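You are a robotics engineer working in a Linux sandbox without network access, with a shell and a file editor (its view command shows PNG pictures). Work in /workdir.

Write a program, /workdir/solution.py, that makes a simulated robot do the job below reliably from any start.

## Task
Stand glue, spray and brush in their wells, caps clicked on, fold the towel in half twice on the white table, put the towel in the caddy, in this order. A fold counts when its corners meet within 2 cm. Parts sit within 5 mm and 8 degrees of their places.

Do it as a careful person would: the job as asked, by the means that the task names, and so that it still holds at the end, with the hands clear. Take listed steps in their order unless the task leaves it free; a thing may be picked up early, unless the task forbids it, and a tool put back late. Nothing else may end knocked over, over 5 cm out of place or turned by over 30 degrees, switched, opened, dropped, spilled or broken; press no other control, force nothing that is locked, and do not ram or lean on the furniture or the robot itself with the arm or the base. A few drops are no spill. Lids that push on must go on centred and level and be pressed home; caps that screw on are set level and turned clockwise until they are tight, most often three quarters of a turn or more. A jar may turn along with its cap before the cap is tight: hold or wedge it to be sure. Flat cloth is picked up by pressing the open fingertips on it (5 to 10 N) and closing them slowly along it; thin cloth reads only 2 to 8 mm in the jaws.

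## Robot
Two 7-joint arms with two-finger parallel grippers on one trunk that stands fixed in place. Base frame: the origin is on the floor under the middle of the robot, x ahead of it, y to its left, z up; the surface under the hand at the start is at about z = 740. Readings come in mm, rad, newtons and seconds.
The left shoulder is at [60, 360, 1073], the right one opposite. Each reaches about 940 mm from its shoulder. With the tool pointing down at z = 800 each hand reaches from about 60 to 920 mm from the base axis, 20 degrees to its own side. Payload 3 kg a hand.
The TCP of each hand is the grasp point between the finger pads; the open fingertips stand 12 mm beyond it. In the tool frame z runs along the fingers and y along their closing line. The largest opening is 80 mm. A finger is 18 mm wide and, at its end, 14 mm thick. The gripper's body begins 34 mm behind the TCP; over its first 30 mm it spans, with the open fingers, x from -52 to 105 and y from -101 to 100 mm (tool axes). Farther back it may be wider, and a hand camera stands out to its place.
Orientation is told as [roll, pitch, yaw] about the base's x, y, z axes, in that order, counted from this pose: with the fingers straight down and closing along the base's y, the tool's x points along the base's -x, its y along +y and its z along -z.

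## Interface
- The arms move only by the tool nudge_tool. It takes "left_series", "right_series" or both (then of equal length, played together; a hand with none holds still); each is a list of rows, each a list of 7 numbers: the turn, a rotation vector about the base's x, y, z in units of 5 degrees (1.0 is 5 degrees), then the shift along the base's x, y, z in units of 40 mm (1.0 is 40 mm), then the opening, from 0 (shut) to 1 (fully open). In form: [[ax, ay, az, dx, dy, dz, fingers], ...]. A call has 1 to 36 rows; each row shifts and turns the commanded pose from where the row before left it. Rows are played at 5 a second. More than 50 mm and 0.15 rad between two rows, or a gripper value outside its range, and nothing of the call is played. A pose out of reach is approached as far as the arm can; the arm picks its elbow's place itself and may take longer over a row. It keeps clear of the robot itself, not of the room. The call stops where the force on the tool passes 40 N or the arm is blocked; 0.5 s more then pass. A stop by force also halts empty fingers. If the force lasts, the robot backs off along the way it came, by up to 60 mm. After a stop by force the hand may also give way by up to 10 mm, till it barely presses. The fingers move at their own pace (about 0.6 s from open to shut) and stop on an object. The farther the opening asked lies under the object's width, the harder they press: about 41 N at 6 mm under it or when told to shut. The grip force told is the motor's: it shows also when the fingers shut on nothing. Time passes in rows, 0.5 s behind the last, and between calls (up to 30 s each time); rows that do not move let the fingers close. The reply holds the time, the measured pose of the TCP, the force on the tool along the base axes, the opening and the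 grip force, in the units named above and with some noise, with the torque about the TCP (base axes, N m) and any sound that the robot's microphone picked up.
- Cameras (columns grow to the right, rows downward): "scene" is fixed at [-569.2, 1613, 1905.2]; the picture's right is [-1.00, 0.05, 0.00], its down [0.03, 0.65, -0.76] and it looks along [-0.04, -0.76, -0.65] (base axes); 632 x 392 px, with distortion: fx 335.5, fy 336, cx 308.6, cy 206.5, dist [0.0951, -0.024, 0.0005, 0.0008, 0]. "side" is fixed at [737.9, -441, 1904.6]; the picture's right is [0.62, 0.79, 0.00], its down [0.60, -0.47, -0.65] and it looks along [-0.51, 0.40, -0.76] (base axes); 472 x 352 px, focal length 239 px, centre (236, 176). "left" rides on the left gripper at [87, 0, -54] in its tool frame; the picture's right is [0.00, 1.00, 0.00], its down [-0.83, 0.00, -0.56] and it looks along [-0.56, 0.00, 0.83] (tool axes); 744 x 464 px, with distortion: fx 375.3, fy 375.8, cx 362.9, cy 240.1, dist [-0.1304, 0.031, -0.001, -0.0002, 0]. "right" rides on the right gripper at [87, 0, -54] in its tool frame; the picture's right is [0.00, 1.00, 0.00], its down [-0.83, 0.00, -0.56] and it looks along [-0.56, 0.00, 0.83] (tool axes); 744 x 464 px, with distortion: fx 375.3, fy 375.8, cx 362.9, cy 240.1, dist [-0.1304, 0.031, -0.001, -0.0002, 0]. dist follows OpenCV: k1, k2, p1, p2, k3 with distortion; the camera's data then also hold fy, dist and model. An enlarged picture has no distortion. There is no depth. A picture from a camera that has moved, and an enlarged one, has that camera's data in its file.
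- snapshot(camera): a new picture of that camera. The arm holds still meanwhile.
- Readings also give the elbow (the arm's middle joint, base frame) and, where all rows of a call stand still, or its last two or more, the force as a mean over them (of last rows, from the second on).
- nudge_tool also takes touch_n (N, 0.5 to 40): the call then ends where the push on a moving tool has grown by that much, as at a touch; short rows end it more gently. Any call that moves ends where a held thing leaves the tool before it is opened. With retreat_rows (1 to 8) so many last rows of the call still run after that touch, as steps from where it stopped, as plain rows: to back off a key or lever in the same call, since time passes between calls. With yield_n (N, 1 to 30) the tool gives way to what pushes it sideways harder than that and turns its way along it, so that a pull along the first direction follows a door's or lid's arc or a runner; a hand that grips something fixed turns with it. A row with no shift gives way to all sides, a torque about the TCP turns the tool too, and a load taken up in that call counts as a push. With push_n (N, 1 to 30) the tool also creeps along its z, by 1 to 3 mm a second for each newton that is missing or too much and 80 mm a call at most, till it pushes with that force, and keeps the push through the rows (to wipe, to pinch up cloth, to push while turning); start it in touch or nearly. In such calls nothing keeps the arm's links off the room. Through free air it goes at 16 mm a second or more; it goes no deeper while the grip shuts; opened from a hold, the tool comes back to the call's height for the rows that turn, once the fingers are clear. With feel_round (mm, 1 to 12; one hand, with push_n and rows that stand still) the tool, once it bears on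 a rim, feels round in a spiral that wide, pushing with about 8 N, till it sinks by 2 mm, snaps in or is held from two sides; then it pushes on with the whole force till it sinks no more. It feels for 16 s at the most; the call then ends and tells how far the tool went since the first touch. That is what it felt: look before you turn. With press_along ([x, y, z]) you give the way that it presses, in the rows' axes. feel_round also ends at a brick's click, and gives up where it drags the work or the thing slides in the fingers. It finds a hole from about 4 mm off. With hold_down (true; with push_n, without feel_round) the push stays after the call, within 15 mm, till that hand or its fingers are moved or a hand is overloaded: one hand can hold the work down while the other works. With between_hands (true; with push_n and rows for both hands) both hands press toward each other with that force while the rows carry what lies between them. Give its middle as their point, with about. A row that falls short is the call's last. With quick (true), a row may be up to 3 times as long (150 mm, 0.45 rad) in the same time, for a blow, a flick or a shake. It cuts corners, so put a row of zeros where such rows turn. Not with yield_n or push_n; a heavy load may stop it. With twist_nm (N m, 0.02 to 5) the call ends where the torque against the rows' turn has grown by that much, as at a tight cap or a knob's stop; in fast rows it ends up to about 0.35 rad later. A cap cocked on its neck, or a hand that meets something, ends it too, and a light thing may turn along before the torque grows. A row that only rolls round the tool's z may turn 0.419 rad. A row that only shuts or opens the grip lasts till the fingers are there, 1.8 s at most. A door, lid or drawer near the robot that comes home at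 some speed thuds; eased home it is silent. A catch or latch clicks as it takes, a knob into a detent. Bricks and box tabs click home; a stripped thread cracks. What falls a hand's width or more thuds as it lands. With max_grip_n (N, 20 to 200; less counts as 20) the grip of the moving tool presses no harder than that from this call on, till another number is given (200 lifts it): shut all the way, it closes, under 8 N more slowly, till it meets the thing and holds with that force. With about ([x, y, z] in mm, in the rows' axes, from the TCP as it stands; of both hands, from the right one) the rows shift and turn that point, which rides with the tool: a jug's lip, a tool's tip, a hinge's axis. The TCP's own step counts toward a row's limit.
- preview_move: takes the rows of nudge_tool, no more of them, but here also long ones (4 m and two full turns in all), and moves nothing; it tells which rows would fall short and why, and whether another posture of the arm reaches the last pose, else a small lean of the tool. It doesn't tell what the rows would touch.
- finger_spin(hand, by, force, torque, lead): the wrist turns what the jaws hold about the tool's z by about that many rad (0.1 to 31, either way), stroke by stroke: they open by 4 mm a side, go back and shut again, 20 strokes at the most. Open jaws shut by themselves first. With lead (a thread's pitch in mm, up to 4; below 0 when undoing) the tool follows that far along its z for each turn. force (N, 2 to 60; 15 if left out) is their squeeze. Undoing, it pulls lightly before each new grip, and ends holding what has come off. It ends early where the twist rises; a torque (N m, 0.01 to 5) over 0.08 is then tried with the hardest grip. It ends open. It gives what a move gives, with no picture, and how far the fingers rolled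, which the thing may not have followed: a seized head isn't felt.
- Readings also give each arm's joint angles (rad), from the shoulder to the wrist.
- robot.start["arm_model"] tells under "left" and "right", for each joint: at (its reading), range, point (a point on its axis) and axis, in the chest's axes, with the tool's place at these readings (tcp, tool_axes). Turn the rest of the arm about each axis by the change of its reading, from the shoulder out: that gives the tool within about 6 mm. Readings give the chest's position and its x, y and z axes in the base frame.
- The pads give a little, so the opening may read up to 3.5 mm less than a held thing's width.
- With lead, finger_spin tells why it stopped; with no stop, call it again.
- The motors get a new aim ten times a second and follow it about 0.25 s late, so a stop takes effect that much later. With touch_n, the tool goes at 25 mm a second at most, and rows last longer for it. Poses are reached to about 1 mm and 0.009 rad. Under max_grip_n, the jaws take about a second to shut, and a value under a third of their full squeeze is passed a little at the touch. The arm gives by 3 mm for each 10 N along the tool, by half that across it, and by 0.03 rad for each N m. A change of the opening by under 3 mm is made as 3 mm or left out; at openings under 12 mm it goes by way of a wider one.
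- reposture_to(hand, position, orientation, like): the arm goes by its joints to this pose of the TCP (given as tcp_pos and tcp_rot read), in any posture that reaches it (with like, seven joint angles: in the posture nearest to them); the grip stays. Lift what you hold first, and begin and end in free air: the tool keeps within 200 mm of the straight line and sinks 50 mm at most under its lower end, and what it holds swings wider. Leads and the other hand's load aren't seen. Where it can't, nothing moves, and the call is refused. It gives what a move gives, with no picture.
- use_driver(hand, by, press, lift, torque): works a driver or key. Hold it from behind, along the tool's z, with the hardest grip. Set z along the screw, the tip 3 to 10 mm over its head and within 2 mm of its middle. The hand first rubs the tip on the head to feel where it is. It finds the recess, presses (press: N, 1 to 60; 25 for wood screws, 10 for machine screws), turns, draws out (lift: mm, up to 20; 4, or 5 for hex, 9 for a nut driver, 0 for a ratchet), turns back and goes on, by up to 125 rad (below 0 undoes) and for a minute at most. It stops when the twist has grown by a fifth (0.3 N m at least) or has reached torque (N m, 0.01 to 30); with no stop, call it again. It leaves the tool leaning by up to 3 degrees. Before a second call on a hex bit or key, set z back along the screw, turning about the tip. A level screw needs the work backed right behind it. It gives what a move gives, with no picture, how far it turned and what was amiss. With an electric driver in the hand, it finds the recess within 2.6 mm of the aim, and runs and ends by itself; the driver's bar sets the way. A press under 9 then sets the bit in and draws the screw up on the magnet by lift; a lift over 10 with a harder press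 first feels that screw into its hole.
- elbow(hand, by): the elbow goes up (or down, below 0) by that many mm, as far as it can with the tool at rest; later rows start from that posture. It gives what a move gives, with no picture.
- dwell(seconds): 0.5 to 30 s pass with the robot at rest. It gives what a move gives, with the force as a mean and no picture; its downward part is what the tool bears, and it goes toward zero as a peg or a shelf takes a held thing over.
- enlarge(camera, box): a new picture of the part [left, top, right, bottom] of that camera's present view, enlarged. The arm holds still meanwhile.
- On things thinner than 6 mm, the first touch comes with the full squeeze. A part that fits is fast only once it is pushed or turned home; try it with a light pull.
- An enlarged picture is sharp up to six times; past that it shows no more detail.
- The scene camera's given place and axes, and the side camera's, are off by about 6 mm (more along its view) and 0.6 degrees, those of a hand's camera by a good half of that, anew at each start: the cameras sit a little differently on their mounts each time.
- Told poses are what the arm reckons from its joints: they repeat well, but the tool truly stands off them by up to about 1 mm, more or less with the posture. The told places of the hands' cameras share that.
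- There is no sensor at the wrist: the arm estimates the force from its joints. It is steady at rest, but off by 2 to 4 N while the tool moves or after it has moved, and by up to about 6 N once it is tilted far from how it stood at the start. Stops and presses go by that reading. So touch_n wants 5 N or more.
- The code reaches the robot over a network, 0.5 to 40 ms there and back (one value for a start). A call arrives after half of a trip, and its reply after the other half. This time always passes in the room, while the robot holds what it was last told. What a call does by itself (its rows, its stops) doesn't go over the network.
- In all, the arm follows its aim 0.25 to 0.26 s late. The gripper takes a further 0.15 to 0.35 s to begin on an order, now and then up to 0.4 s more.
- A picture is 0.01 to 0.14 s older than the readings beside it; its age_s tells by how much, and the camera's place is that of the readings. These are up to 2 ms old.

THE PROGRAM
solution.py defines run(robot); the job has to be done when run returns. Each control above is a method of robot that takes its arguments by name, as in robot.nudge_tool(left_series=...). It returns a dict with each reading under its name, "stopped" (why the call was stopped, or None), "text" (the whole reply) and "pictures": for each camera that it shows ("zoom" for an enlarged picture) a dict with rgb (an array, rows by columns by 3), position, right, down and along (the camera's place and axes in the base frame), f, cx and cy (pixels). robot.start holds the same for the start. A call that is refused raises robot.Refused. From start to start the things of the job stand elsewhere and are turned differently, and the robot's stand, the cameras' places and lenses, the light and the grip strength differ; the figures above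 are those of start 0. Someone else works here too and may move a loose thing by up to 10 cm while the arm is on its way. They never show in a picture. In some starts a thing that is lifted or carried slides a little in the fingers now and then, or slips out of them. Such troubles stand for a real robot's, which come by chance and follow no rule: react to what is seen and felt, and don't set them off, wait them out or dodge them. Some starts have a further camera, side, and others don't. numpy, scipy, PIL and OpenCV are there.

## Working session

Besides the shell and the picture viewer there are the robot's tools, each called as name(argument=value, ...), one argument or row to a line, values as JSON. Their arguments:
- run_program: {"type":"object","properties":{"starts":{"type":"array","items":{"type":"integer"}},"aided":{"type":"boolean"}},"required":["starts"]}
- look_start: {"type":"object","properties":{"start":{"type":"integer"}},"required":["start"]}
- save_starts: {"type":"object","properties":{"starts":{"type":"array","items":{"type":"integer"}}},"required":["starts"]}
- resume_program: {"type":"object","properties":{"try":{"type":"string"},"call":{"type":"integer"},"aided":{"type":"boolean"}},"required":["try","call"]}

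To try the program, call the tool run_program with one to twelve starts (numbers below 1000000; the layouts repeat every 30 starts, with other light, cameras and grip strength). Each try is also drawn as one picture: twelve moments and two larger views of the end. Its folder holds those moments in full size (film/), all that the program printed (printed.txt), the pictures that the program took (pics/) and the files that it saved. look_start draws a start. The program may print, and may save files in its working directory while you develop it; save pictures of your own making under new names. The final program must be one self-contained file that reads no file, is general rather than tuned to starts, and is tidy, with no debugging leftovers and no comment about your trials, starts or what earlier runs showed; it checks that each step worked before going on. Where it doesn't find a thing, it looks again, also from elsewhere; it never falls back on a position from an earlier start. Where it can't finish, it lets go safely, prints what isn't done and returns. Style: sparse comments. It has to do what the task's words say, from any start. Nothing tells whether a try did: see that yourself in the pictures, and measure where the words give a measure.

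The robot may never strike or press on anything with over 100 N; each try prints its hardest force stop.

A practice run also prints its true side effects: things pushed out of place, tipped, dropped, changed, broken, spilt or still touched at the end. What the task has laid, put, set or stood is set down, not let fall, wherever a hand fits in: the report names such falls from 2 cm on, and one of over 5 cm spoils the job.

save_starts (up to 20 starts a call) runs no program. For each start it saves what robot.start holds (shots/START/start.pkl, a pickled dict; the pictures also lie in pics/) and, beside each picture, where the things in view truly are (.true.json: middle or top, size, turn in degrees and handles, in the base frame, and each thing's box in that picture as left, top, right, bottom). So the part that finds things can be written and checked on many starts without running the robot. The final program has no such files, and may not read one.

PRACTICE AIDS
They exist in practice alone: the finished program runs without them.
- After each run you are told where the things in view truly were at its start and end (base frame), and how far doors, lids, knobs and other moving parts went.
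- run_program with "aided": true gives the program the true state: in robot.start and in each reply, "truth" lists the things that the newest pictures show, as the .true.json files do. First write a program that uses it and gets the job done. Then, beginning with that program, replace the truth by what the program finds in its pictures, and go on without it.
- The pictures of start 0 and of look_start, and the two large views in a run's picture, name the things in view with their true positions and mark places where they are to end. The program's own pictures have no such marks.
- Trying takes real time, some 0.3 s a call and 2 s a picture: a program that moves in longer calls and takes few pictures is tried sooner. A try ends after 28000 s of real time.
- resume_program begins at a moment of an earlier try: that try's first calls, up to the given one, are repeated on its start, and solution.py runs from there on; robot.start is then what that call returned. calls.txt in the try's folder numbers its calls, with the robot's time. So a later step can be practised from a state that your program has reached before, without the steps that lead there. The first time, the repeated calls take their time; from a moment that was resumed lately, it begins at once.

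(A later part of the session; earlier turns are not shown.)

```bash
cd /workdir && cat src/d_bench.py src/f_towel.py
```

```text
# ---------------------------------------------------------------- the table and what is on it

ORDER = ("glue", "spray", "brush", "glue cap", "spray cap")


def hand_points(opening):
    """Points on the skin of the fingers, gripper, camera and wrist, in the tool's axes."""
    near = opening / 2
    boxes = [(-32, 32, -101, 101, -105, -34), (-53, -30, -19, 19, -82, -43), (30, 105, -22, 22, -80, -40),
             (-50, 50, -50, 50, -260, -105)]
    for s in (-1, 1):
        boxes += [(-9, 9, s * near, s * (near + 14), -10, TIP), (-11, 11, s * near, s * (near + 27), -34, -10)]
    points = []
    for box in boxes:
        lines = [np.linspace(a, b, 2 + int(abs(b - a) / 14)) for a, b in zip(box[::2], box[1::2])]
        grid = np.stack(np.meshgrid(*lines, indexing="ij"), -1)
        skin = np.ones(grid.shape[:3], bool)
        skin[1:-1, 1:-1, 1:-1] = False
        points.append(grid[skin])
    return np.vstack(points)


def table_limits(view):
    """The table's near edge and where other things begin on its far and right sides, or None."""
    light = cv2.GaussianBlur(np.log(view.image.mean(2) + 0.05), (0, 0), 1.2)
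    smooth = cv2.erode(((np.hypot(*np.gradient(light)) < 0.025) & view.tones["white"] & view.open).astype(np.uint8), None)
    chart = Chart(view.eye[:2] - (350, 600), view.eye[:2] + (550, 300), 4.0)
    level = chart.points(TABLE)
    found = blobs(cv2.morphologyEx(view.sample(smooth, level), cv2.MORPH_OPEN, np.ones((3, 3))), 10000)
    if not found:
        return None
    bare = found[0]
    ahead = np.where(bare, chart.x, np.nan)[:, (abs(chart.y[0] - view.eye[1]) < 80) & bare.any(0)]
    near, far = np.median(np.nanmin(ahead, 0)) - 5, np.median(np.nanmax(ahead, 0)) + 5
    towel = ndimage.binary_dilation(view.sample(view.tones["orange"].astype(np.uint8), level), iterations=8)
    taken = ndimage.binary_opening(~bare & ~towel, iterations=3) & (abs(chart.x - near - 220) < 180)
    right = chart.y[taken & (chart.y < view.eye[1] - 120)].max(initial=chart.y.min())
    return (near, far, right) if far - near > 450 else None


class Bench:
    """What is known of the table, the caddy and its things."""

    def __init__(self, rig):
        self.rig, self.caddy = rig, None
        self.near = self.far = self.right = None
        self.done, self.loose = set(), {}

    def standing(self):
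        return {name: stowed(name, self.caddy, name + " cap" in self.done) for name in WELLS if name in self.done}

    def things(self, but=None):
        return [thing for name, thing in (self.standing() | self.loose).items() if name != but]

    def headroom(self, points, things, margin=3.0):
        """How far the points stay above whatever is under them."""
        under = np.maximum.reduce([self.caddy.level(points, margin), 825 * (points[:, 1] < self.right + margin),
                                   np.minimum(TABLE + 1.4 * (points[:, 0] + margin - self.far), 1015)])
        low = points[:, 2] < 900
        if things and low.any():
            discs = np.vstack([thing.discs() for thing in things])
            over = np.linalg.norm(points[low, None, :2] - discs[:, :2], axis=2) < discs[:, 3] + margin + 5
            under[low] = np.maximum(under[low], (over * discs[:, 2]).max(1))
        return float((points[:, 2] - under).min())

    def room(self, pose, opening, things, margin=3.0):
        return self.headroom(pose[0] + hand_points(opening) @ pose[1].T, things, margin)

    def overlook(self, h, p, height, yaw):
        """A picture from straight above a place."""
        axes = tool(yaw, 25)
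        self.rig.travel(h, at(p, TABLE + height) - axes @ LENS, axes, FULL, height=880)
        return self.rig.look(h)

    def measure_table(self):
        for x, y in ((490, -230), (450, -300), (560, -150)):
            limits = table_limits(self.overlook("right", (x, y), 580, 0))
            if limits:
                self.near, self.far, self.right = limits
                return
        raise Failed("the table was not found")


# ---------------------------------------------------------------- the towel

WIDTH = 305.0
PRESS = 751.0


class Sheet:
    """The towel's outline on the table, counter-clockwise."""

    def __init__(self, chart, blob, whole):
        self.whole, self.area = whole, blob.sum() * chart.cell ** 2
        self.middle = at(chart.place(np.argwhere(blob).mean(0)[::-1])[0], 0)
        pixels = outline(blob)
        self.border, self.polygon = (np.pad(chart.place(p), ((0, 0), (0, 1)))
                                     for p in (pixels, cv2.approxPolyDP(pixels, 5, True)))
        ahead = np.roll(self.polygon, -1, 0) - self.polygon
        behind = np.roll(self.polygon, 1, 0) - self.polygon
        self.angles = np.array([(heading(b) - heading(a)) % 360 for a, b in zip(ahead, behind)])
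        self.box = np.pad(cv2.boxPoints(cv2.minAreaRect(self.border[:, :2].astype(np.float32))), ((0, 0), (0, 1))).astype(float)
        self.sides = sorted(norm(self.box[k] - self.box[1]) for k in (0, 2))
        self.corners = np.array([self.border[np.argmax(self.border @ (b - self.box.mean(0)))] for b in self.box])

    def open(self):
        return (self.area > 0.93 * np.prod(self.sides) and self.sides[0] > 0.93 * WIDTH
                and np.linalg.norm(self.box - self.corners, axis=1).max() < 20)

    def inward(self, tip, reach=40):
        return unit(self.border[np.linalg.norm(self.border - tip, axis=1) < reach].mean(0) - tip)


def find_sheet(view, far):
    chart = Chart(view.eye[:2] - 400, (min(view.eye[0] + 400, far), view.eye[1] + 400), 1.0)
    level = chart.points(TABLE + 2)
    orange = view.sample(255 * (view.tones["orange"] & view.open).astype(np.uint8), level) > 127
    found = blobs(cv2.morphologyEx(orange.astype(np.uint8), cv2.MORPH_CLOSE, np.ones((3, 3))), 6000)
    if not found:
        return None
    unseen = ndimage.binary_dilation(view.sample(view.open.astype(np.uint8), level) == 0, iterations=4)
    return Sheet(chart, ndimage.binary_fill_holes(found[0]), not (unseen & found[0]).any())


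def nip_axes(out, side, tilt=0.0, dip=3.0):
    """Fingers closing across an edge that faces `out`, the outer one lower, the camera to the left (1) or right (-1)."""
    return turn(np.cross(UP, out), dip) @ tool(heading(out) - 90 * side, tilt)


class Folder:
    def __init__(self, bench):
        self.bench, self.rig = bench, bench.rig
        self.place, self.missed = vec(bench.near + 220, -230, 0), []
        self.start = max(bench.near + 15, 335)
        self.lane = next((y for y in range(-90, -300, -5) if self.lane_fits(y)), -300)

    # ------------------------------------------------------------ room and reach

    def fits(self, h, p, axes, opening=44):
        skin = hand_points(opening)
        points = p + skin @ axes.T
        fingers = skin[:, 2] > -12
        return (within_reach(h, p, axes) and self.bench.caddy.level(points[fingers], 8).max() == TABLE
                and self.bench.headroom(points[~fingers], self.bench.things(), 10) > 5)

    def lane_fits(self, y):
        """Whether the open towel and the left hand at its side stay clear of the caddy."""
        side = np.linspace((self.start - 20, y + WIDTH / 2, PRESS), (self.start + WIDTH + 40, y + WIDTH / 2, PRESS), 14)
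        return self.bench.caddy.level(side, 22).max() == TABLE and all(
            self.bench.room((p + (0, 10, 12), tool(-90)), 44, self.bench.things(), 15) > 5 for p in side)

    def pair(self, middle, across, span, z, tilts, dip=0.0):
        """Poses of both hands on an edge; `across` points from the right hand to the left one."""
        return {h: (at(middle + SIDE[h] * across * span / 2, z), nip_axes(np.cross(across, UP), SIDE[h], tilts[h], dip))
                for h in HANDS}

    def leaning(self, middle, across, span):
        """The least outward lean that keeps the wrists apart and the hands within reach, or None."""
        least = np.clip((250 - span) / 8, 0, 17)
        for extra in (0, 6, 12, 18):
            tilts = {"left": -min(least + extra, 20), "right": -least}
            if all(self.fits(h, *pose) for h, pose in self.pair(middle, across, span, PRESS + 2, tilts).items()):
                return tilts
        return None

    # ------------------------------------------------------------ looking and gripping

    def stand_by(self, h):
        p = vec(430, 280, 1000) if h == "left" else vec(450, -480, 980)
        if norm(self.rig.aim[h][0] - p) > 5:
            self.rig.travel(h, p, tool(-90 * SIDE[h]), FULL, height=930)

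    def look(self, height=500):
        self.stand_by("left")
        around = itertools.cycle([(0, 0, 0), (0, -200, 0), (0, 200, 0)])
        for attempt in range(5):
            p = np.clip(self.place, (400, -450, 0), (620, 50, 0))
            view = self.bench.overlook("right", p, min(height + 60 * attempt, 600), 90 - 45 * (attempt % 3))
            sheet = find_sheet(view, self.bench.far)
            self.place = sheet.middle if sheet else vec(self.bench.near + 220, -230, 0) + next(around)
            if sheet and sheet.whole:
                draw_sheet(self.rig, view, sheet)
                return sheet
        raise Failed("the towel was not found")

    def nip(self, poses, jaw=40):
        """Presses the open fingertips on the cloth and shuts them; tells whether every hand holds it."""
        rig = self.rig
        for h in reversed(list(poses)):
            rig.travel(h, at(poses[h][0], 800), poses[h][1], jaw, height=900 if h == "left" else 850)
        rig.play([{h: (p + 9 * UP, axes) for h, (p, axes) in poses.items()}], speed=150)
        rig.play([{h: (p + rig.aim[h][0] - rig.pos(h),) for h, (p, _) in poses.items()}], speed=25)
        rig.play([{h: (None, None, 0) for h in poses}], max_grip_n=40)
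        rig.play([{h: (rig.aim[h][0] + 3 * UP,) for h in poses}, {**{h: () for h in poses}, "rows": 2}])
        return all(rig.width(h) > 0.8 for h in poses)

    def let_go(self, hands, jaw=30, away=(0, 0, 0)):
        rig = self.rig
        rig.play([{h: (None, None, jaw) for h in hands}])
        rig.play([{h: (at(rig.aim[h][0] + away, max(rig.aim[h][0][2], 810)),) for h in hands}], speed=120)

    # ------------------------------------------------------------ spreading

    def drape(self, poses, length, end):
        """Lifts the cloth clear and draws it out away from the robot; poses(x, z) gives the hands."""
        top = TABLE + length + 45
        x = end - length - 25
        path = [(max(x + 60, 390), top - 20), (x, top), (x, top), (x + 50, top - 65), (end - 55, 790), (end - 25, 770), (end, 762)]
        legs = [poses(*point) for point in path]
        legs[2]["rows"] = 3
        return self.rig.play(legs, speed=200)

    def by_tip(self, sheet):
        """Hangs the towel from one tip, which leaves a true corner trailing."""
        def worth(k):
            tip, angle = sheet.polygon[k], sheet.angles[k]
            return (norm(tip - sheet.middle) / 200 + math.exp(-((angle - 88) / 20) ** 2) - 2 * (angle > 160)
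                    - sum(norm(tip - p) < 25 for p in self.missed) - (tip[0] > self.start + 330))

        for k in sorted(range(len(sheet.polygon)), key=worth, reverse=True):
            tip = sheet.polygon[k]
            out = -sheet.inward(tip)
            p = at(tip - 14 * out, PRESS)
            grips = [nip_axes(turn(UP, a) @ out, side) for a in (0, -30, 30) for side in (-1, 1)]
            grips = [axes for axes in grips if self.fits("right", p, axes)]
            if grips:
                mark('one', [p])
                axes = min(grips[:2], key=lambda axes: abs(angles("right", p, axes)[0] - 50))
                if not self.nip({"right": (p, axes)}):
                    self.missed.append(tip)
                    return self.let_go(["right"])
                end, y = min(self.start + 440, self.bench.far - 85), self.lane
                self.rig.move("right", at(p, 900))
                self.rig.play([{"right": pose} for pose in sweep("right", self.rig.aim["right"], (vec(420, y, 1080), tool(90)))])
                self.drape(lambda x, z: {"right": (vec(x, y, z), tool(90))}, 400, end)
                self.place, self.missed = vec(end - 210, y, 0), []
                return self.let_go(["right"])
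        raise Failed("no part of the towel can be gripped")

    def edges(self, sheet):
        """Grips on straight stretches of the outline that begin at a true corner, the most promising first."""
        square = np.exp(-((sheet.angles - 90) / 16) ** 2)
        found = []
        for i, j in zip(range(len(square)), np.roll(range(len(square)), -1)):
            i, j = sorted((i, j), key=lambda k: sheet.polygon[k][1])
            a, b = sheet.polygon[i], sheet.polygon[j]
            length, across = norm(b - a), unit(b - a)
            if not 145 < length < WIDTH + 20 or across[1] < 0.55:
                continue
            out = np.cross(across, UP) * np.sign(np.cross(across, UP) @ (a - sheet.middle))
            entire = length > WIDTH - 25
            margins = [15 if entire or square[k] > 0.4 else 24 for k in (i, j)]
            a, b = a + margins[0] * across - 6 * out, b - margins[1] * across - 6 * out
            worth = max(square[i], square[j]) * length / WIDTH + square[i] * square[j] * entire
            worth *= (1 if out[0] < 0 or entire else 0.4) * 0.4 ** sum(norm((a + b) / 2 - p) < 25 for p in self.missed)
            tilts = self.leaning((a + b) / 2, across, norm(b - a))
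            log('  edge', a[:2].round(), b[:2].round(), round(worth, 2), tilts)
            if tilts and worth > 0.25:
                found.append((worth, (a + b) / 2, across, norm(b - a), tilts, np.sign(out[0])))
        return [grip[1:] for grip in sorted(found, key=lambda grip: -grip[0])]

    def by_edge(self, middle, across, span, tilts, facing):
        rig = self.rig
        poses = self.pair(middle, across, span, PRESS, tilts, 3 * facing)
        mark('two', [p for p, _ in poses.values()])
        if not self.nip({h: (p - 0.1 * tilts[h] * UP, axes) for h, (p, axes) in poses.items()}):
            self.missed.append(middle)
            return self.let_go(HANDS)
        end = self.start + WIDTH - 25 + (40 if span < WIDTH - 60 else 0)
        y = self.lane + max(0, (WIDTH - 30 - span) / 2 - 30)
        later = self.leaning(vec(end, y, 0), toward(90), span) or {"left": -20, "right": tilts["right"]}
        rig.play([self.pair(middle, across, span, 800, tilts), self.pair(vec(430, y, 0), toward(90), span, 960, later)], spin=0.1)
        self.drape(lambda x, z: self.pair(vec(x, y, 0), toward(90), span, z, later), 290, end)
        self.place, self.missed = vec(end - 135, y, 0), []
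        self.let_go(HANDS)

    def spread(self):
        for _ in range(10):
            sheet = self.look()
            if sheet.open():
                return sheet
            grips = self.edges(sheet) if sheet.area > 0.36 * WIDTH ** 2 else []
            self.by_edge(*grips[0]) if grips else self.by_tip(sheet)
        raise Failed("the towel could not be spread out")
```

```bash
cd /workdir && cat dev/old/d_stow_v1.py
```

```text
# ---------------------------------------------------------------- glue, spray, brush and caps

ORDER = ("glue", "spray", "brush", "glue cap", "spray cap")
GRIP_HEIGHT = {"glue": 55.0, "spray": 66.0, "brush": 62.0, "glue cap": 21.0, "spray cap": 26.0}


def hand_points(opening):
    """Points on the skin of the fingers, gripper, camera and wrist, in the tool's axes."""
    near = opening / 2
    boxes = [(-32, 32, -101, 101, -105, -34), (-53, -30, -19, 19, -82, -43), (30, 105, -22, 22, -80, -40), (-50, 50, -50, 50, -260, -105)]
    for s in (-1, 1):
        boxes += [(-9, 9, s * near, s * (near + 14), -10, TIP), (-11, 11, s * near, s * (near + 27), -34, -10)]
    points = []
    for box in boxes:
        lines = [np.linspace(a, b, 2 + int(abs(b - a) / 14)) for a, b in zip(box[::2], box[1::2])]
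        grid = np.stack(np.meshgrid(*lines, indexing="ij"), -1)
        skin = np.ones(grid.shape[:3], bool)
        skin[1:-1, 1:-1, 1:-1] = False
        points.append(grid[skin])
    return np.vstack(points)


class Stower:
    def __init__(self, rig):
        self.rig, self.caddy, self.hand = rig, None, "left"
        self.done, self.loose, self.calibrated = set(), {}, set()

    # ------------------------------------------------------------ looking

    def use(self, h):
        if h != self.hand:
            self.rig.park(self.hand)
            self.hand = h
        if h not in self.calibrated:
            self.calibrate()

    def vantages(self, target, wishes):
        """Pictures of a place, for each wish (yaw, tilt, distance) from as near that yaw as the arm allows."""
        rig, h, views, used = self.rig, self.hand, [], []
        for yaw, tilt, distance in wishes:
            for change in (0, -30, 30, -60, 60, -90, -120, 90):
                axes = tool(SIDE[h] * (yaw + change), tilt)
                p = target - distance * axes @ vec(-0.45, 0, 0.89) - axes @ LENS
                fresh = all(abs(yaw + change - a) > 50 or tilt != b for a, b in used)
                if fresh and 300 < norm((p - shoulder(h))[:2]) < 760 and rig.reaches(h, rig.route(h, rig.aim[h], (p, axes), 910)):
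                    rig.travel(h, p, axes, FULL)
                    views.append(rig.look(h))
                    used.append((yaw + change, tilt))
                    break
        return views

    def seek_caddy(self):
        rig, h = self.rig, self.hand
        for x, y in ((470, 180), (540, 380), (500, -50), (620, 200), (400, 450), (500, -300)):
            for view in self.vantages(vec(x, y, TABLE), [(0, 28, 500)]):
                self.caddy = find_caddy(view)
                if self.caddy:
                    return
        raise Failed("the caddy was not found")

    def calibrate(self):
        for _ in range(3):
            if not self.caddy:
                self.seek_caddy()
            views = self.vantages(self.caddy.place((0, 40, FLOOR)), [(0, 28, 330), (0, 0, 320), (-90, 0, 320)])
            result = calibrate(views, self.caddy) if len(views) > 1 else None
            if result:
                self.rig.mount[self.hand], self.caddy = result
                self.calibrated.add(self.hand)
                return
            self.caddy = None
        raise Failed("the caddy could not be measured")

    def standing(self):
        return {name: stowed(name, self.caddy, name + " cap" in self.done) for name in WELLS if name in self.done}

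    def survey(self, attempt=0):
        """Finds the caddy again, checks what is stowed and finds what is loose."""
        for _ in range(3):
            yaw = -40 * (attempt % 3)
            views = self.vantages(self.caddy.place((0, 40, BLOCK)), [(yaw, 0, 330 + 50 * attempt), (yaw - 75, 0, 330 + 50 * attempt)])
            fits = [self.caddy.refined(view) for view in views]
            if fits and all(fits) and norm(fits[0].pose[:2] - fits[-1].pose[:2]) < 5:
                break
            self.seek_caddy()
        else:
            raise Failed("the caddy could not be measured")
        self.caddy = Caddy(np.mean([fit.pose for fit in fits], 0))
        blank = [np.zeros_like(view.open) for view in views]
        for name in WELLS:
            yaws = range(0, 180, 15) if name == "brush" else [0]
            options = {(): 0.35, (name,): max(agreement(stowed(name, self.caddy, False, yaw), views, blank) for yaw in yaws)}
            if name in SHOULDERS:
                options[name, name + " cap"] = agreement(stowed(name, self.caddy, True), views, blank)
            log('  stowed?', name, np.round(list(options.values()), 2))
            self.done = self.done - {name, name + " cap"} | set(max(options, key=options.get))
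        self.loose = {}
        for name in ORDER:
            if name not in self.done:
                thing = find_thing(name, views, self.caddy, self.others())
                if thing:
                    self.loose[name] = thing
                log('  found', name, thing and (thing.place((0, 0, thing.height / 2)).round(1), round(thing.lean())))

    def others(self, but=None):
        return [thing for name, thing in (self.standing() | self.loose).items() if name != but]

    # ------------------------------------------------------------ planning

    def headroom(self, points, things, margin=3.0):
        """How far the points stay above the table, the caddy and the things."""
        points = points[points[:, 2] < 900]
        if not len(points):
            return 50.0
        under = self.caddy.level(points, margin)
        if things:
            discs = np.vstack([thing.discs() for thing in things])
            over = np.linalg.norm(points[:, None, :2] - discs[:, :2], axis=2) < discs[:, 3] + margin + 5
            under = np.maximum(under, (over * discs[:, 2]).max(1))
        return float((points[:, 2] - under).min())

    def room(self, pose, opening, things, margin=3.0):
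        return self.headroom(pose[0] + hand_points(opening) @ pose[1].T, things, margin)

    def grasp(self, thing, axes):
        """The hand's place for a grip on the thing with these axes."""
        p = thing.place((0, 0, GRIP_HEIGHT[thing.name]))
        if thing.lean() > 45:
            lowest = (hand_points(0)[:, 2] > -11) * (hand_points(0) @ axes[2])
            rise = max(0, thing.p[2] - thing.radius + 2 - lowest.min() - p[2])
            p = p - axes[:, 2] * rise / -axes[2, 2]
        return p, axes

    def goal(self, name):
        """Where the thing's foot ends, and how far above that it first meets something."""
        if name in WELLS:
            return self.caddy.well(name), BLOCK - FLOOR
        bottle = self.standing()[name.split()[0]]
        return bottle.place((0, 0, SHOULDERS[bottle.name])), bottle.height - SHOULDERS[bottle.name]

    def options(self, thing, h):
        """Grips and the hand's poses at the goal, the most promising first."""
        foot, _ = self.goal(thing.name)
        jaw = 2 * thing.radius + 18
        things = self.others(thing.name)
        easy = [heading(p - shoulder(h)) - 20 * SIDE[h] for p in (thing.p, foot)]
        lying = thing.lean() > 45
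        if lying:
            grips = [(0.3 * (15 + tilt), tool(heading(thing.axes[:, 2]) + 180, tilt)) for tilt in (-15, -8)]
        else:
            grips = [(abs(a) / 60, tool(easy[0] + a)) for a in range(-105, 106, 15)]
        found = []
        for cost, axes in grips:
            pick = self.grasp(thing, axes)
            rooms = [self.room(pick, jaw, things, margin) for margin in (2, 9)]
            if rooms[0] < 1:
                continue
            cost += 2 * (rooms[1] < 1)
            yaw, tilt, _ = angles(h, *pick)
            for a in range(-180, 180, 15) if lying else range(-105, 106, 15):
                end = tool(easy[1] + a, tilt + 90 * lying)
                place = (foot + end @ axes.T @ (pick[0] - thing.p), end)
                strain = abs(wrap(easy[1] + a - heading(foot - shoulder(h)))) if lying else abs(a)
                if not lying or strain < 125:
                    found.append((cost + (abs(strain - 70) / 30 if lying else strain / 60 + abs(easy[1] + a - yaw) / 60), pick, place))
        things = [other for other in things if other.name != thing.name.split()[0]]
        for strict in (True, False):
            for _, pick, place in sorted(found, key=lambda option: option[0]):
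                if (self.room(place, jaw, things, 9) > 5) == strict and self.room(place, jaw, things) > 2:
                    yield pick, place

    def plan(self, thing):
        rig = self.rig
        for h in (self.hand, OTHER[self.hand]):
            for pick, place in itertools.islice(self.options(thing, h), 14):
                poses = rig.route(h, rig.aim[h], pick, 910) + rig.route(h, pick, place, 910)
                if rig.reaches(h, poses):
                    return h, pick, place
        raise Failed(f"no way to take the {thing.name} to its place")

    # ------------------------------------------------------------ handling

    def pose(self):
        return self.rig.pos(self.hand), self.rig.axes(self.hand)

    def take(self, thing, pick):
        """Looks once more from just above, grips, and returns the thing as it is held."""
        rig, h, name = self.rig, self.hand, thing.name
        rise = thing.discs()[:, 2].max() + TIP + 22 - pick[0][2]
        rig.travel(h, pick[0] + max(rise, 50) * UP, pick[1], 2 * thing.radius + 18)
        view = rig.look(h)
        hidden = covered(view, self.others(name))
        moves = np.diag([3, 3, 0, 0, 0, 0.05 * (thing.lean() > 45)])
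        seen = thing.refined(view, moves, thing.place((0, 0, thing.middle)), hidden)
        log('  pre', name, (seen.p - thing.p).round(1), round(agreement(seen, [view], [hidden]), 2))
        if agreement(seen, [view], [hidden]) < 0.5:
            raise Failed(f"the {name} is no longer where it was seen")
        p, axes = self.grasp(seen, seen.axes @ thing.axes.T @ pick[1])
        rig.move(h, at(p, seen.discs()[:, 2].max() + TIP + 6), axes, speed=80)
        if rig.move(h, p + rig.aim[h][0] - rig.pos(h), touch_n=8):
            raise Failed(f"the fingers met something beside the {name}")
        rig.grip(h, 0)
        if not self.holds(seen):
            raise Failed(f"the fingers missed the {name}")
        view = rig.look(h)
        return self.by_foot(seen.refined(view, self.play_in_hand(3, 0.03, 0.008), self.pose()[0]), view)

    def holds(self, thing):
        return -4 < self.rig.width(self.hand) - 2 * thing.radius < 2.5

    def play_in_hand(self, level, upward, swing):
        """The shifts and turns that are likely for a thing between the pads."""
        axes = self.pose()[1]
        moves = np.zeros((4, 6))
        moves[:3, :3] = 1.5 * axes[:, 1], level * unit(np.cross(axes[:, 1], UP)), upward * UP
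        moves[3, 3:] = swing * axes[:, 1]
        return moves

    def by_foot(self, held, view):
        return held.refined(view, np.c_[held.axes[:, :2].T, np.zeros((2, 3))], held.p, span=(-1, 12))

    def gauge(self, held, view):
        """The held thing as it sits in the fingers now."""
        if not self.holds(held):
            raise Failed(f"the {held.name} slipped out")
        pivot, blank = self.pose()[0], np.zeros_like(view.open)
        moves = self.play_in_hand(1, 1, math.radians(1))[1:]
        sunk = BLOCK - held.p[2] + 15 if held.name in WELLS else -1

        def score(q):
            return held.moved(q @ moves, pivot).match(view, blank)[0] * (1 - 0.003 * (abs(q[0]) + abs(q[2])))

        start = max((vec(0, -d, 0) for d in range(0, 26, 2)), key=score)
        now = held.moved(climb(score, start, (2, 2, 4), 2)[0] @ moves, pivot)
        now = now.refined(view, self.play_in_hand(1, 3, 0.03), pivot, span=(sunk, 200))
        log('  gauge', (now.p - held.p).round(1), round(np.degrees(norm(twist(held.axes, now.axes))), 1), round(agreement(now, [view], [blank]), 2))
        if norm(now.p - held.p) < 3 and norm(twist(held.axes, now.axes)) < 0.06:
            return held
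        log('NOTE slid', (now.p - held.p).round(0), round(np.degrees(norm(twist(held.axes, now.axes)))))
        return self.by_foot(now, view) if sunk < 0 else now

    def carry(self, held, place):
        """Takes it, as low as is safe, to where the camera sees both it and its place."""
        rig, h = self.rig, self.hand
        start = self.pose()
        things = self.others(held.name)
        body = (held.place(np.vstack([corners for _, corners in held.parts])) - start[0]) @ start[1]
        skin = np.vstack([hand_points(2 * held.radius), body])
        p, axes = place[0] + (self.goal(held.name)[1] + 26) * UP, place[1]
        if axes[2, 2] > -0.7:
            p = max((p + d * axes[:, 1] - 65 * at(axes[:, 2], 0) for d in (-55, 55)),
                    key=lambda q: self.headroom(q + skin @ axes.T, things, 15))
        for height in np.arange(max(start[0][2] + 15, p[2]), 950, 10):
            poses = rig.route(h, start, (p, axes), height)
            steps = [(a[0] + f * (b[0] - a[0]), spun(f * twist(a[1], b[1])) @ a[1])
                     for a, b in zip(poses, poses[1:]) for f in np.linspace(0, 1, 7)]
            if all(self.headroom(q + skin @ turned.T, things, 8) > 22 for q, turned in steps) and rig.reaches(h, poses):
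                break
        rig.travel(h, p, axes, height=height, speed=130, spin=0.11)
        return held.carried(start, self.pose())

    def target(self, held, view):
        """Where the held thing's foot is to end, from a close picture."""
        name = held.name
        if name in WELLS:
            caddy = self.caddy.centred(view, name, covered(view, [held, *self.others(name)]))
            if caddy is None:
                caddy = self.caddy.refined(view) or find_caddy(view)
                log('NOTE no well', caddy and (caddy.pose - self.caddy.pose).round(1))
            self.caddy = caddy or self.caddy
            return self.caddy.well(name)
        bottle = self.standing()[name.split()[0]]
        hidden = covered(view, [held])
        seen = bottle.refined(view, np.diag([1.5, 1.5, 0, 0, 0, 0]), bottle.p, hidden, span=(55, 200))
        log('  bottle', (seen.p - bottle.p).round(1), round(agreement(seen, [view], [hidden]), 2))
        return seen.place((0, 0, SHOULDERS[bottle.name]))

    def steer(self, held, foot, gaps):
        """Brings the held thing upright over a place in steps, each making good the arm's lag."""
        rig, h = self.rig, self.hand
        for k, gap in enumerate(gaps):
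            start = self.pose()
            spin = spun(np.cross(held.axes[:, 2], UP))
            lag = at(rig.aim[h][0] - start[0], 0) * (k > 0)
            wish = foot + gap * UP + spin @ (start[0] - held.p) + lag
            far = norm(wish - start[0]) > 30
            stop = rig.move(h, wish, spin @ (rig.aim[h][1] if k else start[1]), **({"speed": 70} if far else {"touch_n": 9}))
            held = held.carried(start, self.pose())
            if stop:
                break
        log('  off', (held.p - foot).round(1), round(held.lean(), 1))
        return held

    def lower(self, held, foot, force):
        rig, h, start = self.rig, self.hand, self.pose()
        rig.shift(h, (foot[2] - held.p[2] - 0.3 * force) * UP, touch_n=force, speed=20 if force < 10 else 10)
        log('  left', round(held.carried(start, self.pose()).p[2] - foot[2], 1))
        return held.carried(start, self.pose())

    def seat(self, held):
        rig, h, name = self.rig, self.hand, held.name
        view = rig.look(h)
        held = self.gauge(held, view)
        tr(rig, name)
        foot, entry = self.target(held, view), self.goal(name)[1]
        show(view, [held], self.caddy, 'hover')
        clicks = rig.clicks
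        held = self.lower(self.steer(held, foot, (entry + 17, entry + 9, entry + 3)), foot, 9)
        if held.p[2] > foot[2] + 4 and rig.clicks == clicks:
            view = rig.look(h)
            held = self.gauge(held, view)
            show(view, [held], self.caddy, 'stuck')
            tr(rig, name)
        if held.p[2] > foot[2] + 6 and rig.clicks == clicks:
            start = self.pose()
            rig.play([{h: (), "rows": 10}], push_n=8, feel_round=4, press_along=[0, 0, -1])
            held = held.carried(start, self.pose())
            log('  left F', round(held.p[2] - foot[2], 1))
        for force in (14, 22, 30) if name not in WELLS else ():
            if rig.clicks == clicks:
                held = self.lower(held, foot, force)
        rig.play([{h: (None, None, 2 * held.radius + 12), "rows": 3, "slow": True}])
        rig.move(h, None, None, 2 * held.radius + 26 if name == "brush" else None)
        rig.move(h, at(rig.aim[h][0], 900), speed=100)

    def run(self):
        rig = self.rig
        rig.park("right")
        self.use("left")
        tries = dict.fromkeys(ORDER, 0)
        while True:
            self.survey()
            name = next((name for name in ORDER if name not in self.done), None)
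            if name is None:
                return
            tries[name] += 1
            if tries[name] > 3:
                raise Failed(f"the {name} could not be put in place")
            log('=== ', name)
            try:
                if name not in self.loose:
                    raise Failed(f"the {name} was not found")
                thing = self.loose[name]
                h, pick, place = self.plan(thing)
                log('  plan', h, angles(h, *pick).round(), angles(h, *place).round())
                self.use(h)
                self.seat(self.carry(self.take(thing, pick), place))
            except Failed as trouble:
                log('TROUBLE', trouble)
                tr(rig, name)
                rig.move(self.hand, None, None, min(FULL, rig.width(self.hand) + 25))
                rig.move(self.hand, at(rig.aim[self.hand][0], max(910, rig.aim[self.hand][0][2])), speed=100)
```

```bash
cd /workdir && for f in dbg tw tw2 e22 e23 e16 e19 e20 lib tips mont; do echo "#### $f"; cat dev/$f.py; done; cat dev/mk.sh dev/lg.sh
```

```text
#### dbg

import time as _time, pickle as _pickle
def log(*a):
    with open('log.txt', 'a') as f: print(*a, file=f)
_call = Rig.call
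_N = [0]
LAST = {}
def _dbg_call(self, name, **args):
    t = _time.time()
    L = _call(self, name, **args)
    if name != 'preview_move': _N[0] += 1
    if L.get('truth'):
        LAST.update({t_['name'] + ('T' if 'top' in t_ else ''): t_ for t_ in L['truth']})
    s = '#%d %s w%.1f' % (_N[0], name, _time.time() - t)
    if 'time' in L:
        s += ' t%.1f' % L['time']
        for h in HANDS:
            if h + '_series' in args or args.get('hand') == h or name == 'dwell':
                s += ' | %s %s r%s F%s w%.1f g%.0f' % (h[0].upper(), L[h + '_tcp_pos'], np.round(np.degrees(L[h + '_tcp_rot'])).astype(int).tolist(), L[h + '_wrist_force'], L[h + '_gripper_width'], L[h + '_grip_force'])
        known = ('stops so far', 'time', 'left_', 'right_', 'chest', 'left joints allow', 'right joints allow')
        extra = [l for l in L['text'].split('\n') if not l.startswith(known)]
        if extra: s += ' !! ' + ' / '.join(extra)
    elif name == 'preview_move':
        s += ' ' + L['text']
    else:
        s += ' ' + str(args)
    log(s)
    return L
Rig.call = _dbg_call
def corners(rig, cam='scene', fresh=True):
    if fresh: rig.call('snapshot', camera=cam)
    t = LAST.get('towel')
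    if t is None: return None
    log('   own', [[int(v) for v in c] for c in t['own_corners']], 'open', t.get('lies_open'), 'top', t.get('top_z'), {k: v for k, v in t.items() if k not in ('own_corners', 'lies_open', 'top_z', 'name', 'corners', 'centre')})
    return np.array(t['own_corners'])
TN = {'glue': 'glue stick', 'spray': 'bed spray', 'brush': 'nozzle brush'}
def tr(g, name, fresh=True):
    if 'truth' not in g.robot.start: return
    if fresh: g.call('snapshot', camera='side' if 'side' in g.robot.start['pictures'] else 'scene')
    t = LAST.get(TN.get(name, name)); c = LAST.get('caddyT')
    if t and c: log('   TRUE', name, t['centre'], 'tilt', t.get('tilt'), 'yaw', t.get('yaw'), '| caddy', c['top'], c['yaw'])
def show(v, things, caddy, tag):
    k = 2; im = cv2.resize(v.rgb, None, fx=k, fy=k, interpolation=cv2.INTER_CUBIC)
    for t in things:
        if t is None: continue
        pts, _ = t.contour(v)
        for p in v.project(t.place(pts)): cv2.circle(im, (int((p[0] + .5) * k), int((p[1] + .5) * k)), 1, (255, 255, 0), -1)
    if caddy:
        for p in v.project(caddy.points): cv2.circle(im, (int((p[0] + .5) * k), int((p[1] + .5) * k)), 1, (0, 255, 0), -1)
    cv2.imwrite('dbg_%03d_%s.jpg' % (_N[0], tag), im[..., ::-1])
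#### tw
K=[0]
def top(g, h, p, note='', height=400, yaw=0):
    R = tool(yaw, 25)
    g.travel(h, at(p, TABLE + height) - R @ LENS, R, 80, height=860)
    v = g.look(h)
    ch = Chart(vec(p[0] - 200, p[1] - 200), vec(p[0] + 200, p[1] + 200), 0.8)
    im = v.sample(v.rgb, ch.points(743)).copy()
    c = corners(g, h, False)
    for k, q in enumerate(c):
        i = ch.index(q); cv2.circle(im, (int(i[1]), int(i[0])), 4, (0, 0, 255), 1); cv2.putText(im, '%d:%d' % (k, q[2] - 740), (int(i[1]) + 5, int(i[0]) + 12 * (k % 2)), 0, 0.5, (0, 0, 255), 1)
    cv2.putText(im, note, (150, 30), 0, 0.7, (255, 255, 0), 2)
    cv2.imwrite('top_%02d.png' % K[0], im[..., ::-1]); K[0] += 1
    return c
def pic(g, h, note=''):
    v = g.look(h); cv2.imwrite('pic_%03d_%s.png' % (_N[0], note), v.rgb[..., ::-1]); return corners(g, h, False)
def zoom(g, cam, p, size, note=''):
    v = View(g.robot.start['pictures'][cam]) if cam in g.robot.start.get('pictures', {}) else View(g.call('snapshot', camera=cam)['pictures'][cam])
    u = v.project(p); r = g.call('enlarge', camera=cam, box=[int(u[0] - size), int(u[1] - size * .7), int(u[0] + size), int(u[1] + size * .7)])
    cv2.imwrite('pic_%03d_%s.png' % (_N[0], note), r['pictures']['zoom']['rgb'][..., ::-1])
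def pinch(g, grabs, jaw=30, z=751.3, steps=3):
    g.play([{h: (at(p, 800), R, jaw) for h, (p, R) in grabs.items()}, {h: (at(p, z + 11),) for h, (p, R) in grabs.items()}, {**{h: (at(p, z),) for h, (p, R) in grabs.items()}, 'speed': 30}])
    g.play([{**{h: (None, None, 0) for h in grabs}, 'rows': steps, 'slow': True}])
    g.play([{h: (g.aim[h][0] + 3 * UP, None, 0) for h in grabs}, {**{h: () for h in grabs}, 'rows': 2}])
def ends(c):
    far = c[np.argsort(-c[:, 0])[:2]]; far = far[np.argsort(-far[:, 1])]
    near = c[np.argsort(c[:, 0])[:2]]; near = near[np.argsort(-near[:, 1])]
    return far, near, unit(at(far[0] - far[1], 0)), unit(at(near.mean(0) - far.mean(0), 0))
def nip(g, grabs, jaw=36, z=751.5):
    g.play([{h: (at(p, 800), R, jaw) for h, (p, R) in grabs.items()}, {h: (at(p, z + 11),) for h, (p, R) in grabs.items()}, {**{h: (at(p, z),) for h, (p, R) in grabs.items()}, 'speed': 30}])
    g.play([{h: (None, None, 0) for h in grabs}], max_grip_n=40)
    g.play([{h: (g.aim[h][0] + 3 * UP, None, 0) for h in grabs}, {**{h: () for h in grabs}, 'rows': 2}])
#### tw2
SH = {'k': 0}
def draw_sheet(rig, view, sheet):
    ch = Chart(sheet.middle[:2] - 250, sheet.middle[:2] + 250, 1.0)
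    im = view.sample(view.rgb, ch.points(742)).copy()
    def ix(p): i = ch.index(p); return int(i[1]), int(i[0])
    for p, a in zip(sheet.polygon, sheet.angles):
        cv2.circle(im, ix(p), 3, (0, 255, 0), 2); cv2.putText(im, '%d' % a, (ix(p)[0] - 40, ix(p)[1] + 15), 0, 0.6, (0, 120, 0), 2)
    c = corners(rig, fresh=False)
    for k, q in enumerate(c if c is not None else ()):
        cv2.circle(im, ix(q), 4, (0, 0, 255), 2); cv2.putText(im, '%d:%d' % (k, q[2] - 740), (ix(q)[0] + 5, ix(q)[1]), 0, 0.6, (0, 0, 255), 2)
    cv2.putText(im, '%.2f %dx%d' % (sheet.area / WIDTH ** 2, *sheet.sides), (270, 490), 0, 0.8, (255, 255, 0), 2)
    SH.update(im=im, ix=ix, k=SH['k'] + 1); mark('', [])
    log('SHEET', SH['k'], 'area %.2f' % (sheet.area / WIDTH ** 2), np.round(sheet.sides), sheet.middle[:2].round(), np.linalg.norm(sheet.box - sheet.corners, axis=1).round())
def mark(note, pts):
    for p in pts: cv2.circle(SH['im'], SH['ix'](p), 8, (255, 0, 255), 2)
    cv2.putText(SH['im'], note, (10, 490), 0, 0.8, (255, 255, 0), 2)
    cv2.imwrite('top_%02d.jpg' % SH['k'], SH['im'][..., ::-1])
    if note: log('ACT', note)
def true_bench(g):
    b = Bench(g)
    for t in g.robot.start['truth']: LAST[t['name'] + ('T' if 'top' in t else '')] = t
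    if 'caddyT' not in LAST or 'white tableT' not in LAST: g.call('snapshot', camera='scene')
    c = LAST['caddyT']; b.caddy = Caddy((*c['top'][:2], c['yaw']))
    for n in ('glue', 'spray'):
        t = LAST.get(TN[n])
        if t: b.loose[n] = Thing(n, at(t['centre'], 744))
    b.done = {'glue', 'spray', 'brush', 'glue cap', 'spray cap'}; b.loose = {k + '_': v for k, v in b.loose.items()}
    return b
#### e22
def run(robot):
    g = Rig(robot); b = true_bench(g)
    g.travel('left', vec(430, 280, 1000), tool(-90), FULL, height=930); g.look('left')
    b.measure_table(); log('LIMITS', np.round([b.near, b.far, b.right]), LAST['white tableT']['top'], {h: e.round(1)[:3] for h, e in g.mount.items()})
    f = Folder(b); log('LANE', f.lane, f.start)
    try: f.spread(); log('FLAT')
    except Failed as e: log('FAILED', e)
#### e23
def run(robot):
    g = Rig(robot); g.read = g.call('dwell', seconds=0.5); g.call('snapshot', camera='scene'); robot.start['truth'] = []
    b = true_bench(g); b.near, b.far, b.right = 246, 826, -522
    f = Folder(b); f.place = vec(515, -200, 0)
    s = f.look(); c = s.corners
    nl = c[np.argmax(c @ vec(-1, 1, 0))]; fr = c[np.argmax(c @ vec(1, -1, 0))]
    u = unit(nl - fr)
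    # closing across the line between the hands
    P = {'left': (at(nl - 22 * u, PRESS), nip_axes(np.cross(u, UP), 1, 0, 0)), 'right': (at(fr + 22 * u, PRESS), nip_axes(np.cross(u, UP), -1, 0, 0))}
    log(f.nip(P, 44)); pic(g, 'left', 'grip'); pic(g, 'right', 'grip')
    mid = (nl + fr) / 2; span = norm(nl - fr) - 44; T = dict(left=0, right=0)
    g.play([f.pair(mid, u, span - 40, 900, T), f.pair(mid, u, span - 60, 1000, T)])
    g.wait(0.5)
    log(g.play([f.pair(mid, u, span + 40, 1000, T)], touch_n=6), span, norm(g.pos('left') - g.pos('right')))
    g.wait(0.5); zoom(g, 'scene', at(mid, 900), 45, 'z')
    span = norm(g.pos('left') - g.pos('right')) - 10
    d = np.cross(u, UP)
    g.play([f.pair(mid + k * d, u, span, z, T) for k, z in ((-200, 1000), (-200, 1000), (-140, 950), (0, 800), (40, 765))], speed=200)
    f.let_go(HANDS)
    s = f.look()
#### e16
def run(robot):
    g = Rig(robot)
    far, near, u, back = ends(corners(g, 'right'))
    R = {'left': tool(heading(u) - 180), 'right': tool(heading(u))}
    S = {'left': far[0] - 14 * u + 5 * back, 'right': far[1] + 14 * u + 5 * back}
    g.play([{h: (at(S[h], 900), R[h], 30) for h in HANDS}])
    nip(g, {'left': (S['left'], tool(heading(u) - 180, 0, -2)), 'right': (S['right'], tool(heading(u), 0, 2))}, 36, 751)
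    pic(g, 'left', 'grip'); _, near, _, _ = ends(pic(g, 'right', 'grip'))
    E = {'left': near[0] - 14 * u - 28 * back, 'right': near[1] + 14 * u - 28 * back}
    def leg(f): return {h: (at(S[h] + f * (E[h] - S[h]), 752 + 18 * f + 100 * math.sin(math.pi * f) ** 0.8),) for h in HANDS}
    g.play([leg(f) for f in (0.05, 0.15, 0.3, 0.5, 0.7, 0.85, 0.95, 0.9999)], speed=150)
    pic(g, 'left', 'end'); pic(g, 'right', 'end')
    g.play([{**{h: (None, None, 18) for h in HANDS}, 'rows': 1}])
    g.play([{h: (at(g.aim[h][0] + 15 * back, 800),) for h in HANDS}, {h: (at(g.aim[h][0], 860),) for h in HANDS}], speed=100)
    g.travel('left', vec(450, 300, 950), tool(-90))
    c = top(g, 'right', near.mean(0) - 75 * back, 'fold1', 400, 0)
    m = c.mean(0) - 70 * back; h = 'right'
    g.travel(h, at(m, 790), tool(0), 80, height=800)
    g.play([{h: (at(m, 764),)}, {h: (at(m, 753),), 'speed': 30}])
    pic(g, h, 'press')
    e = vec(510, -200, 753)
    g.play([{h: (e, tool(90))}], speed=60, spin=0.08)
    pic(g, h, 'turned')
    g.move(h, at(e, 800), speed=60)
    top(g, 'right', e, 'turned', 400, 60)
#### e19
def run(robot):
    g = Rig(robot)
    c = corners(g, 'right')
    p = vec(669 - 4, -272 + 15, 0); R = tool(90, 0, 4)
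    g.travel('right', at(p, 800), R, 42, height=850)
    nip(g, {'right': (p, R)}, 42)
    c = pic(g, 'right', 'grip')
    g.move('right', at(p, 765), tool(90, -12))
    q = vec(669 + 10 - 4, -125 - 18, 0); L = tool(-90, -20, -4)
    g.travel('left', at(q, 860) + (0, 60, 0), L, 42, height=860)
    pic(g, 'left', 'pre')
    nip(g, {'left': (q, L)}, 42, 754)
    c = pic(g, 'left', 'grip')
    S = {'left': q, 'right': p}; dx = c[2:, 0].mean() + 28
    E = {h: vec(dx, S[h][1] - 3, 0) for h in HANDS}
    def leg(f): return {h: (at(S[h] + f * (E[h] - S[h]), 758 + 17 * f + 100 * math.sin(math.pi * f) ** 0.8),) for h in HANDS}
    g.play([leg(f) for f in (0.05, 0.15, 0.3)], speed=150)
    pic(g, 'left', 'mid'); pic(g, 'right', 'mid')
    g.play([leg(f) for f in (0.5, 0.7, 0.85, 0.95, 0.9999)], speed=150)
    pic(g, 'left', 'end'); pic(g, 'right', 'end')
    log(g.joints('left'), g.joints('right'), g.read['left_elbow'], g.read['right_elbow']); zoom(g, 'side', g.pos('left') + (0, -60, 200), 90, 'z')
    g.play([{**{h: (None, None, 20) for h in HANDS}, 'rows': 1}])
    g.play([{h: (at(g.aim[h][0] + (-15, 0, 0), 800),) for h in HANDS}, {h: (at(g.aim[h][0] + (0, 40 * SIDE[h], 0), 860),) for h in HANDS}], speed=100)
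    g.travel('left', vec(450, 300, 950), tool(-90))
    top(g, 'right', vec(440, -200), 'fold2', 350, 0); zoom(g, 'scene', vec(440, -200, 750), 22, 'z')
#### e20
def rel(c): return np.round(c - c.mean(0)).astype(int).tolist()
def run(robot):
    g = Rig(robot); h = 'left'
    c = corners(g, 'right'); log('REL', rel(c))
    g.travel('right', vec(420, -480, 800), tool(90, -20))
    g.move('right', vec(430, -470, 800), tool(90, -20))
    p = vec(526 - 8, -195, 0); R = tool(-90, 0, -5)
    g.travel(h, at(p, 800), R, 56, height=850)
    nip(g, {h: (p, R)}, 56, 753)
    log('REL', rel(pic(g, h, 'grip')))
    g.play([{h: (at(p + (-25, 0, 0), 800),)}, {h: (at(p + (-70, 0, 0), 870),)}, {h: (at(p + (-110, 0, 0), 930),)}], speed=100)
    log('REL', rel(pic(g, h, 'hang'))); zoom(g, 'scene', g.pos(h) - (0, 0, 80), 25, 'z'); pic(g, 'right', 'side')
    x0 = 400
    g.play([{h: (vec(x0 - 30, -195, 900),)}, {h: (vec(x0 + 10, -195, 875),)}], speed=100)
    log('REL', rel(pic(g, 'right', 'side')))
    g.play([{h: (vec(x0 + 70, -195, 840),)}], speed=100)
    log('REL', rel(pic(g, 'right', 'side')))
    g.play([{h: (vec(x0 + 120, -195, 795),)}, {h: (vec(x0 + 140, -195, 765),)}], speed=100)
    log('REL', rel(pic(g, 'right', 'side')))
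    g.play([{h: (None, None, 30)}])
    g.play([{h: (g.aim[h][0] + (10, 0, 30),)}, {h: (g.aim[h][0] + (10, 0, 100),)}], speed=100)
    pic(g, 'right', 'side')
    g.travel('left', vec(450, 300, 950), tool(-90))
    log('REL', rel(top(g, 'right', vec(470, -200), 'laid', 350, 0)))
#### lib
import sys,pickle,json,glob,time
from PIL import Image
for f in ('a_base','b_view','c_things','d_bench','f_towel'): exec(open('/workdir/src/%s.py'%f).read())
log=print
np.set_printoptions(precision=2,suppress=True,linewidth=170)
def loadview(png, jaw=80, mount=None):
    d=json.load(open(png[:-4]+'.json')); d['rgb']=np.array(Image.open(png).convert('RGB'))
    v=View(d)
    x=np.array([[0,1,0],[-0.83,0,-0.56],[-0.56,0,0.83]]).T; x=x/np.linalg.norm(x,axis=0)
    R=v.axes@x.T; p=v.eye-R@LENS
    if mount is not None: v.mount(mount)
    v.mask_fingers(p,R,jaw); v.tcp=(p,R)
    return v
def draw(v,things=(),caddy=None,k=2):
    im=cv2.resize(v.rgb,None,fx=k,fy=k,interpolation=cv2.INTER_CUBIC)
    for t in things:
        if t is None: continue
        pts,_=t.contour(v)
        for p in v.project(t.place(pts)): cv2.circle(im,(int((p[0]+.5)*k),int((p[1]+.5)*k)),1,(255,255,0),-1)
    if caddy:
        for p in v.project(caddy.points): cv2.circle(im,(int((p[0]+.5)*k),int((p[1]+.5)*k)),1,(0,255,0),-1)
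    return im
COL={'blue':(0,0,160),'purple':(200,0,255),'green':(0,255,0),'red':(255,0,0),'yellow':(255,255,0),'orange':(255,128,0),'white':(200,200,200)}
def toneimg(v):
    im=np.zeros_like(v.rgb)
    for k,c in COL.items(): im[v.tones[k]]=c
    im[~v.open]//=3
    return im
#### tips
exec(open('/workdir/dev/lib.py').read())
import ast,re
def sheets(run):
    for d in sorted(glob.glob(f'/workdir/runs/{run}_start*')):
        fs=sorted(glob.glob(d+'/pics/*_right.png'))[1:]; k=-1; mount=None; own=None
        for l in open(d+'/log.txt'):
            if 'snapshot' in l and "'right'" in l: k+=1
            if l.startswith('   own'): own=np.array(ast.literal_eval(l[7:l.index(' open')]),float)
            if l.startswith('SHEET'):
                v=loadview(fs[k])
                if mount is None:
                    o=v.open.copy(); v.open[:]=True; mount=v.mounting(*v.tcp); v.open=o
                v.mount(mount if mount is not None else np.zeros(6))
                yield d.split('/')[-1]+'_'+l.split()[1],v,own
#### mont
import sys, glob
from PIL import Image, ImageDraw
def mont(files, out, cols=2, w=None, crop=None):
    ims=[Image.open(f).convert('RGB') for f in files]
    if crop: ims=[i.crop(crop) for i in ims]
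    w=w or max(i.width for i in ims)
    ims=[i.resize((w,round(i.height*w/i.width)),Image.LANCZOS) for i in ims]
    h=max(i.height for i in ims); rows=(len(ims)+cols-1)//cols
    W=Image.new('RGB',(w*cols,h*rows))
    for k,(i,f) in enumerate(zip(ims,files)):
        ImageDraw.Draw(i).text((3,2),f.split('/')[-1][:-4],fill=(255,255,0))
        W.paste(i,(w*(k%cols),h*(k//cols)))
    W.save(out)
if __name__=='__main__':
    mont(sys.argv[4:], '/workdir/view/'+sys.argv[1]+'.png', int(sys.argv[2]), int(sys.argv[3]) or None)
#!/bin/bash
cd /workdir; cat src/*.py dev/dbg.py $(for n in "$@"; do echo dev/$n.py; done) > solution.py; python3 -c "import ast;ast.parse(open('solution.py').read())"
#!/bin/bash
# lg.sh start [run]: compact log
cd /workdir; d=$(ls -d runs/${2}*_start$1 | tail -1); grep -v "snapshot\|every row is in reach" $d/log.txt | sed 's/nudge_tool //; s/ w[0-9.]* t/ t/; s/; the commanded pose.*//; s/the force on the tool changed by as much as was asked/TOUCH/; s/stopped in row//' | cut -c1-${W:-220}
```

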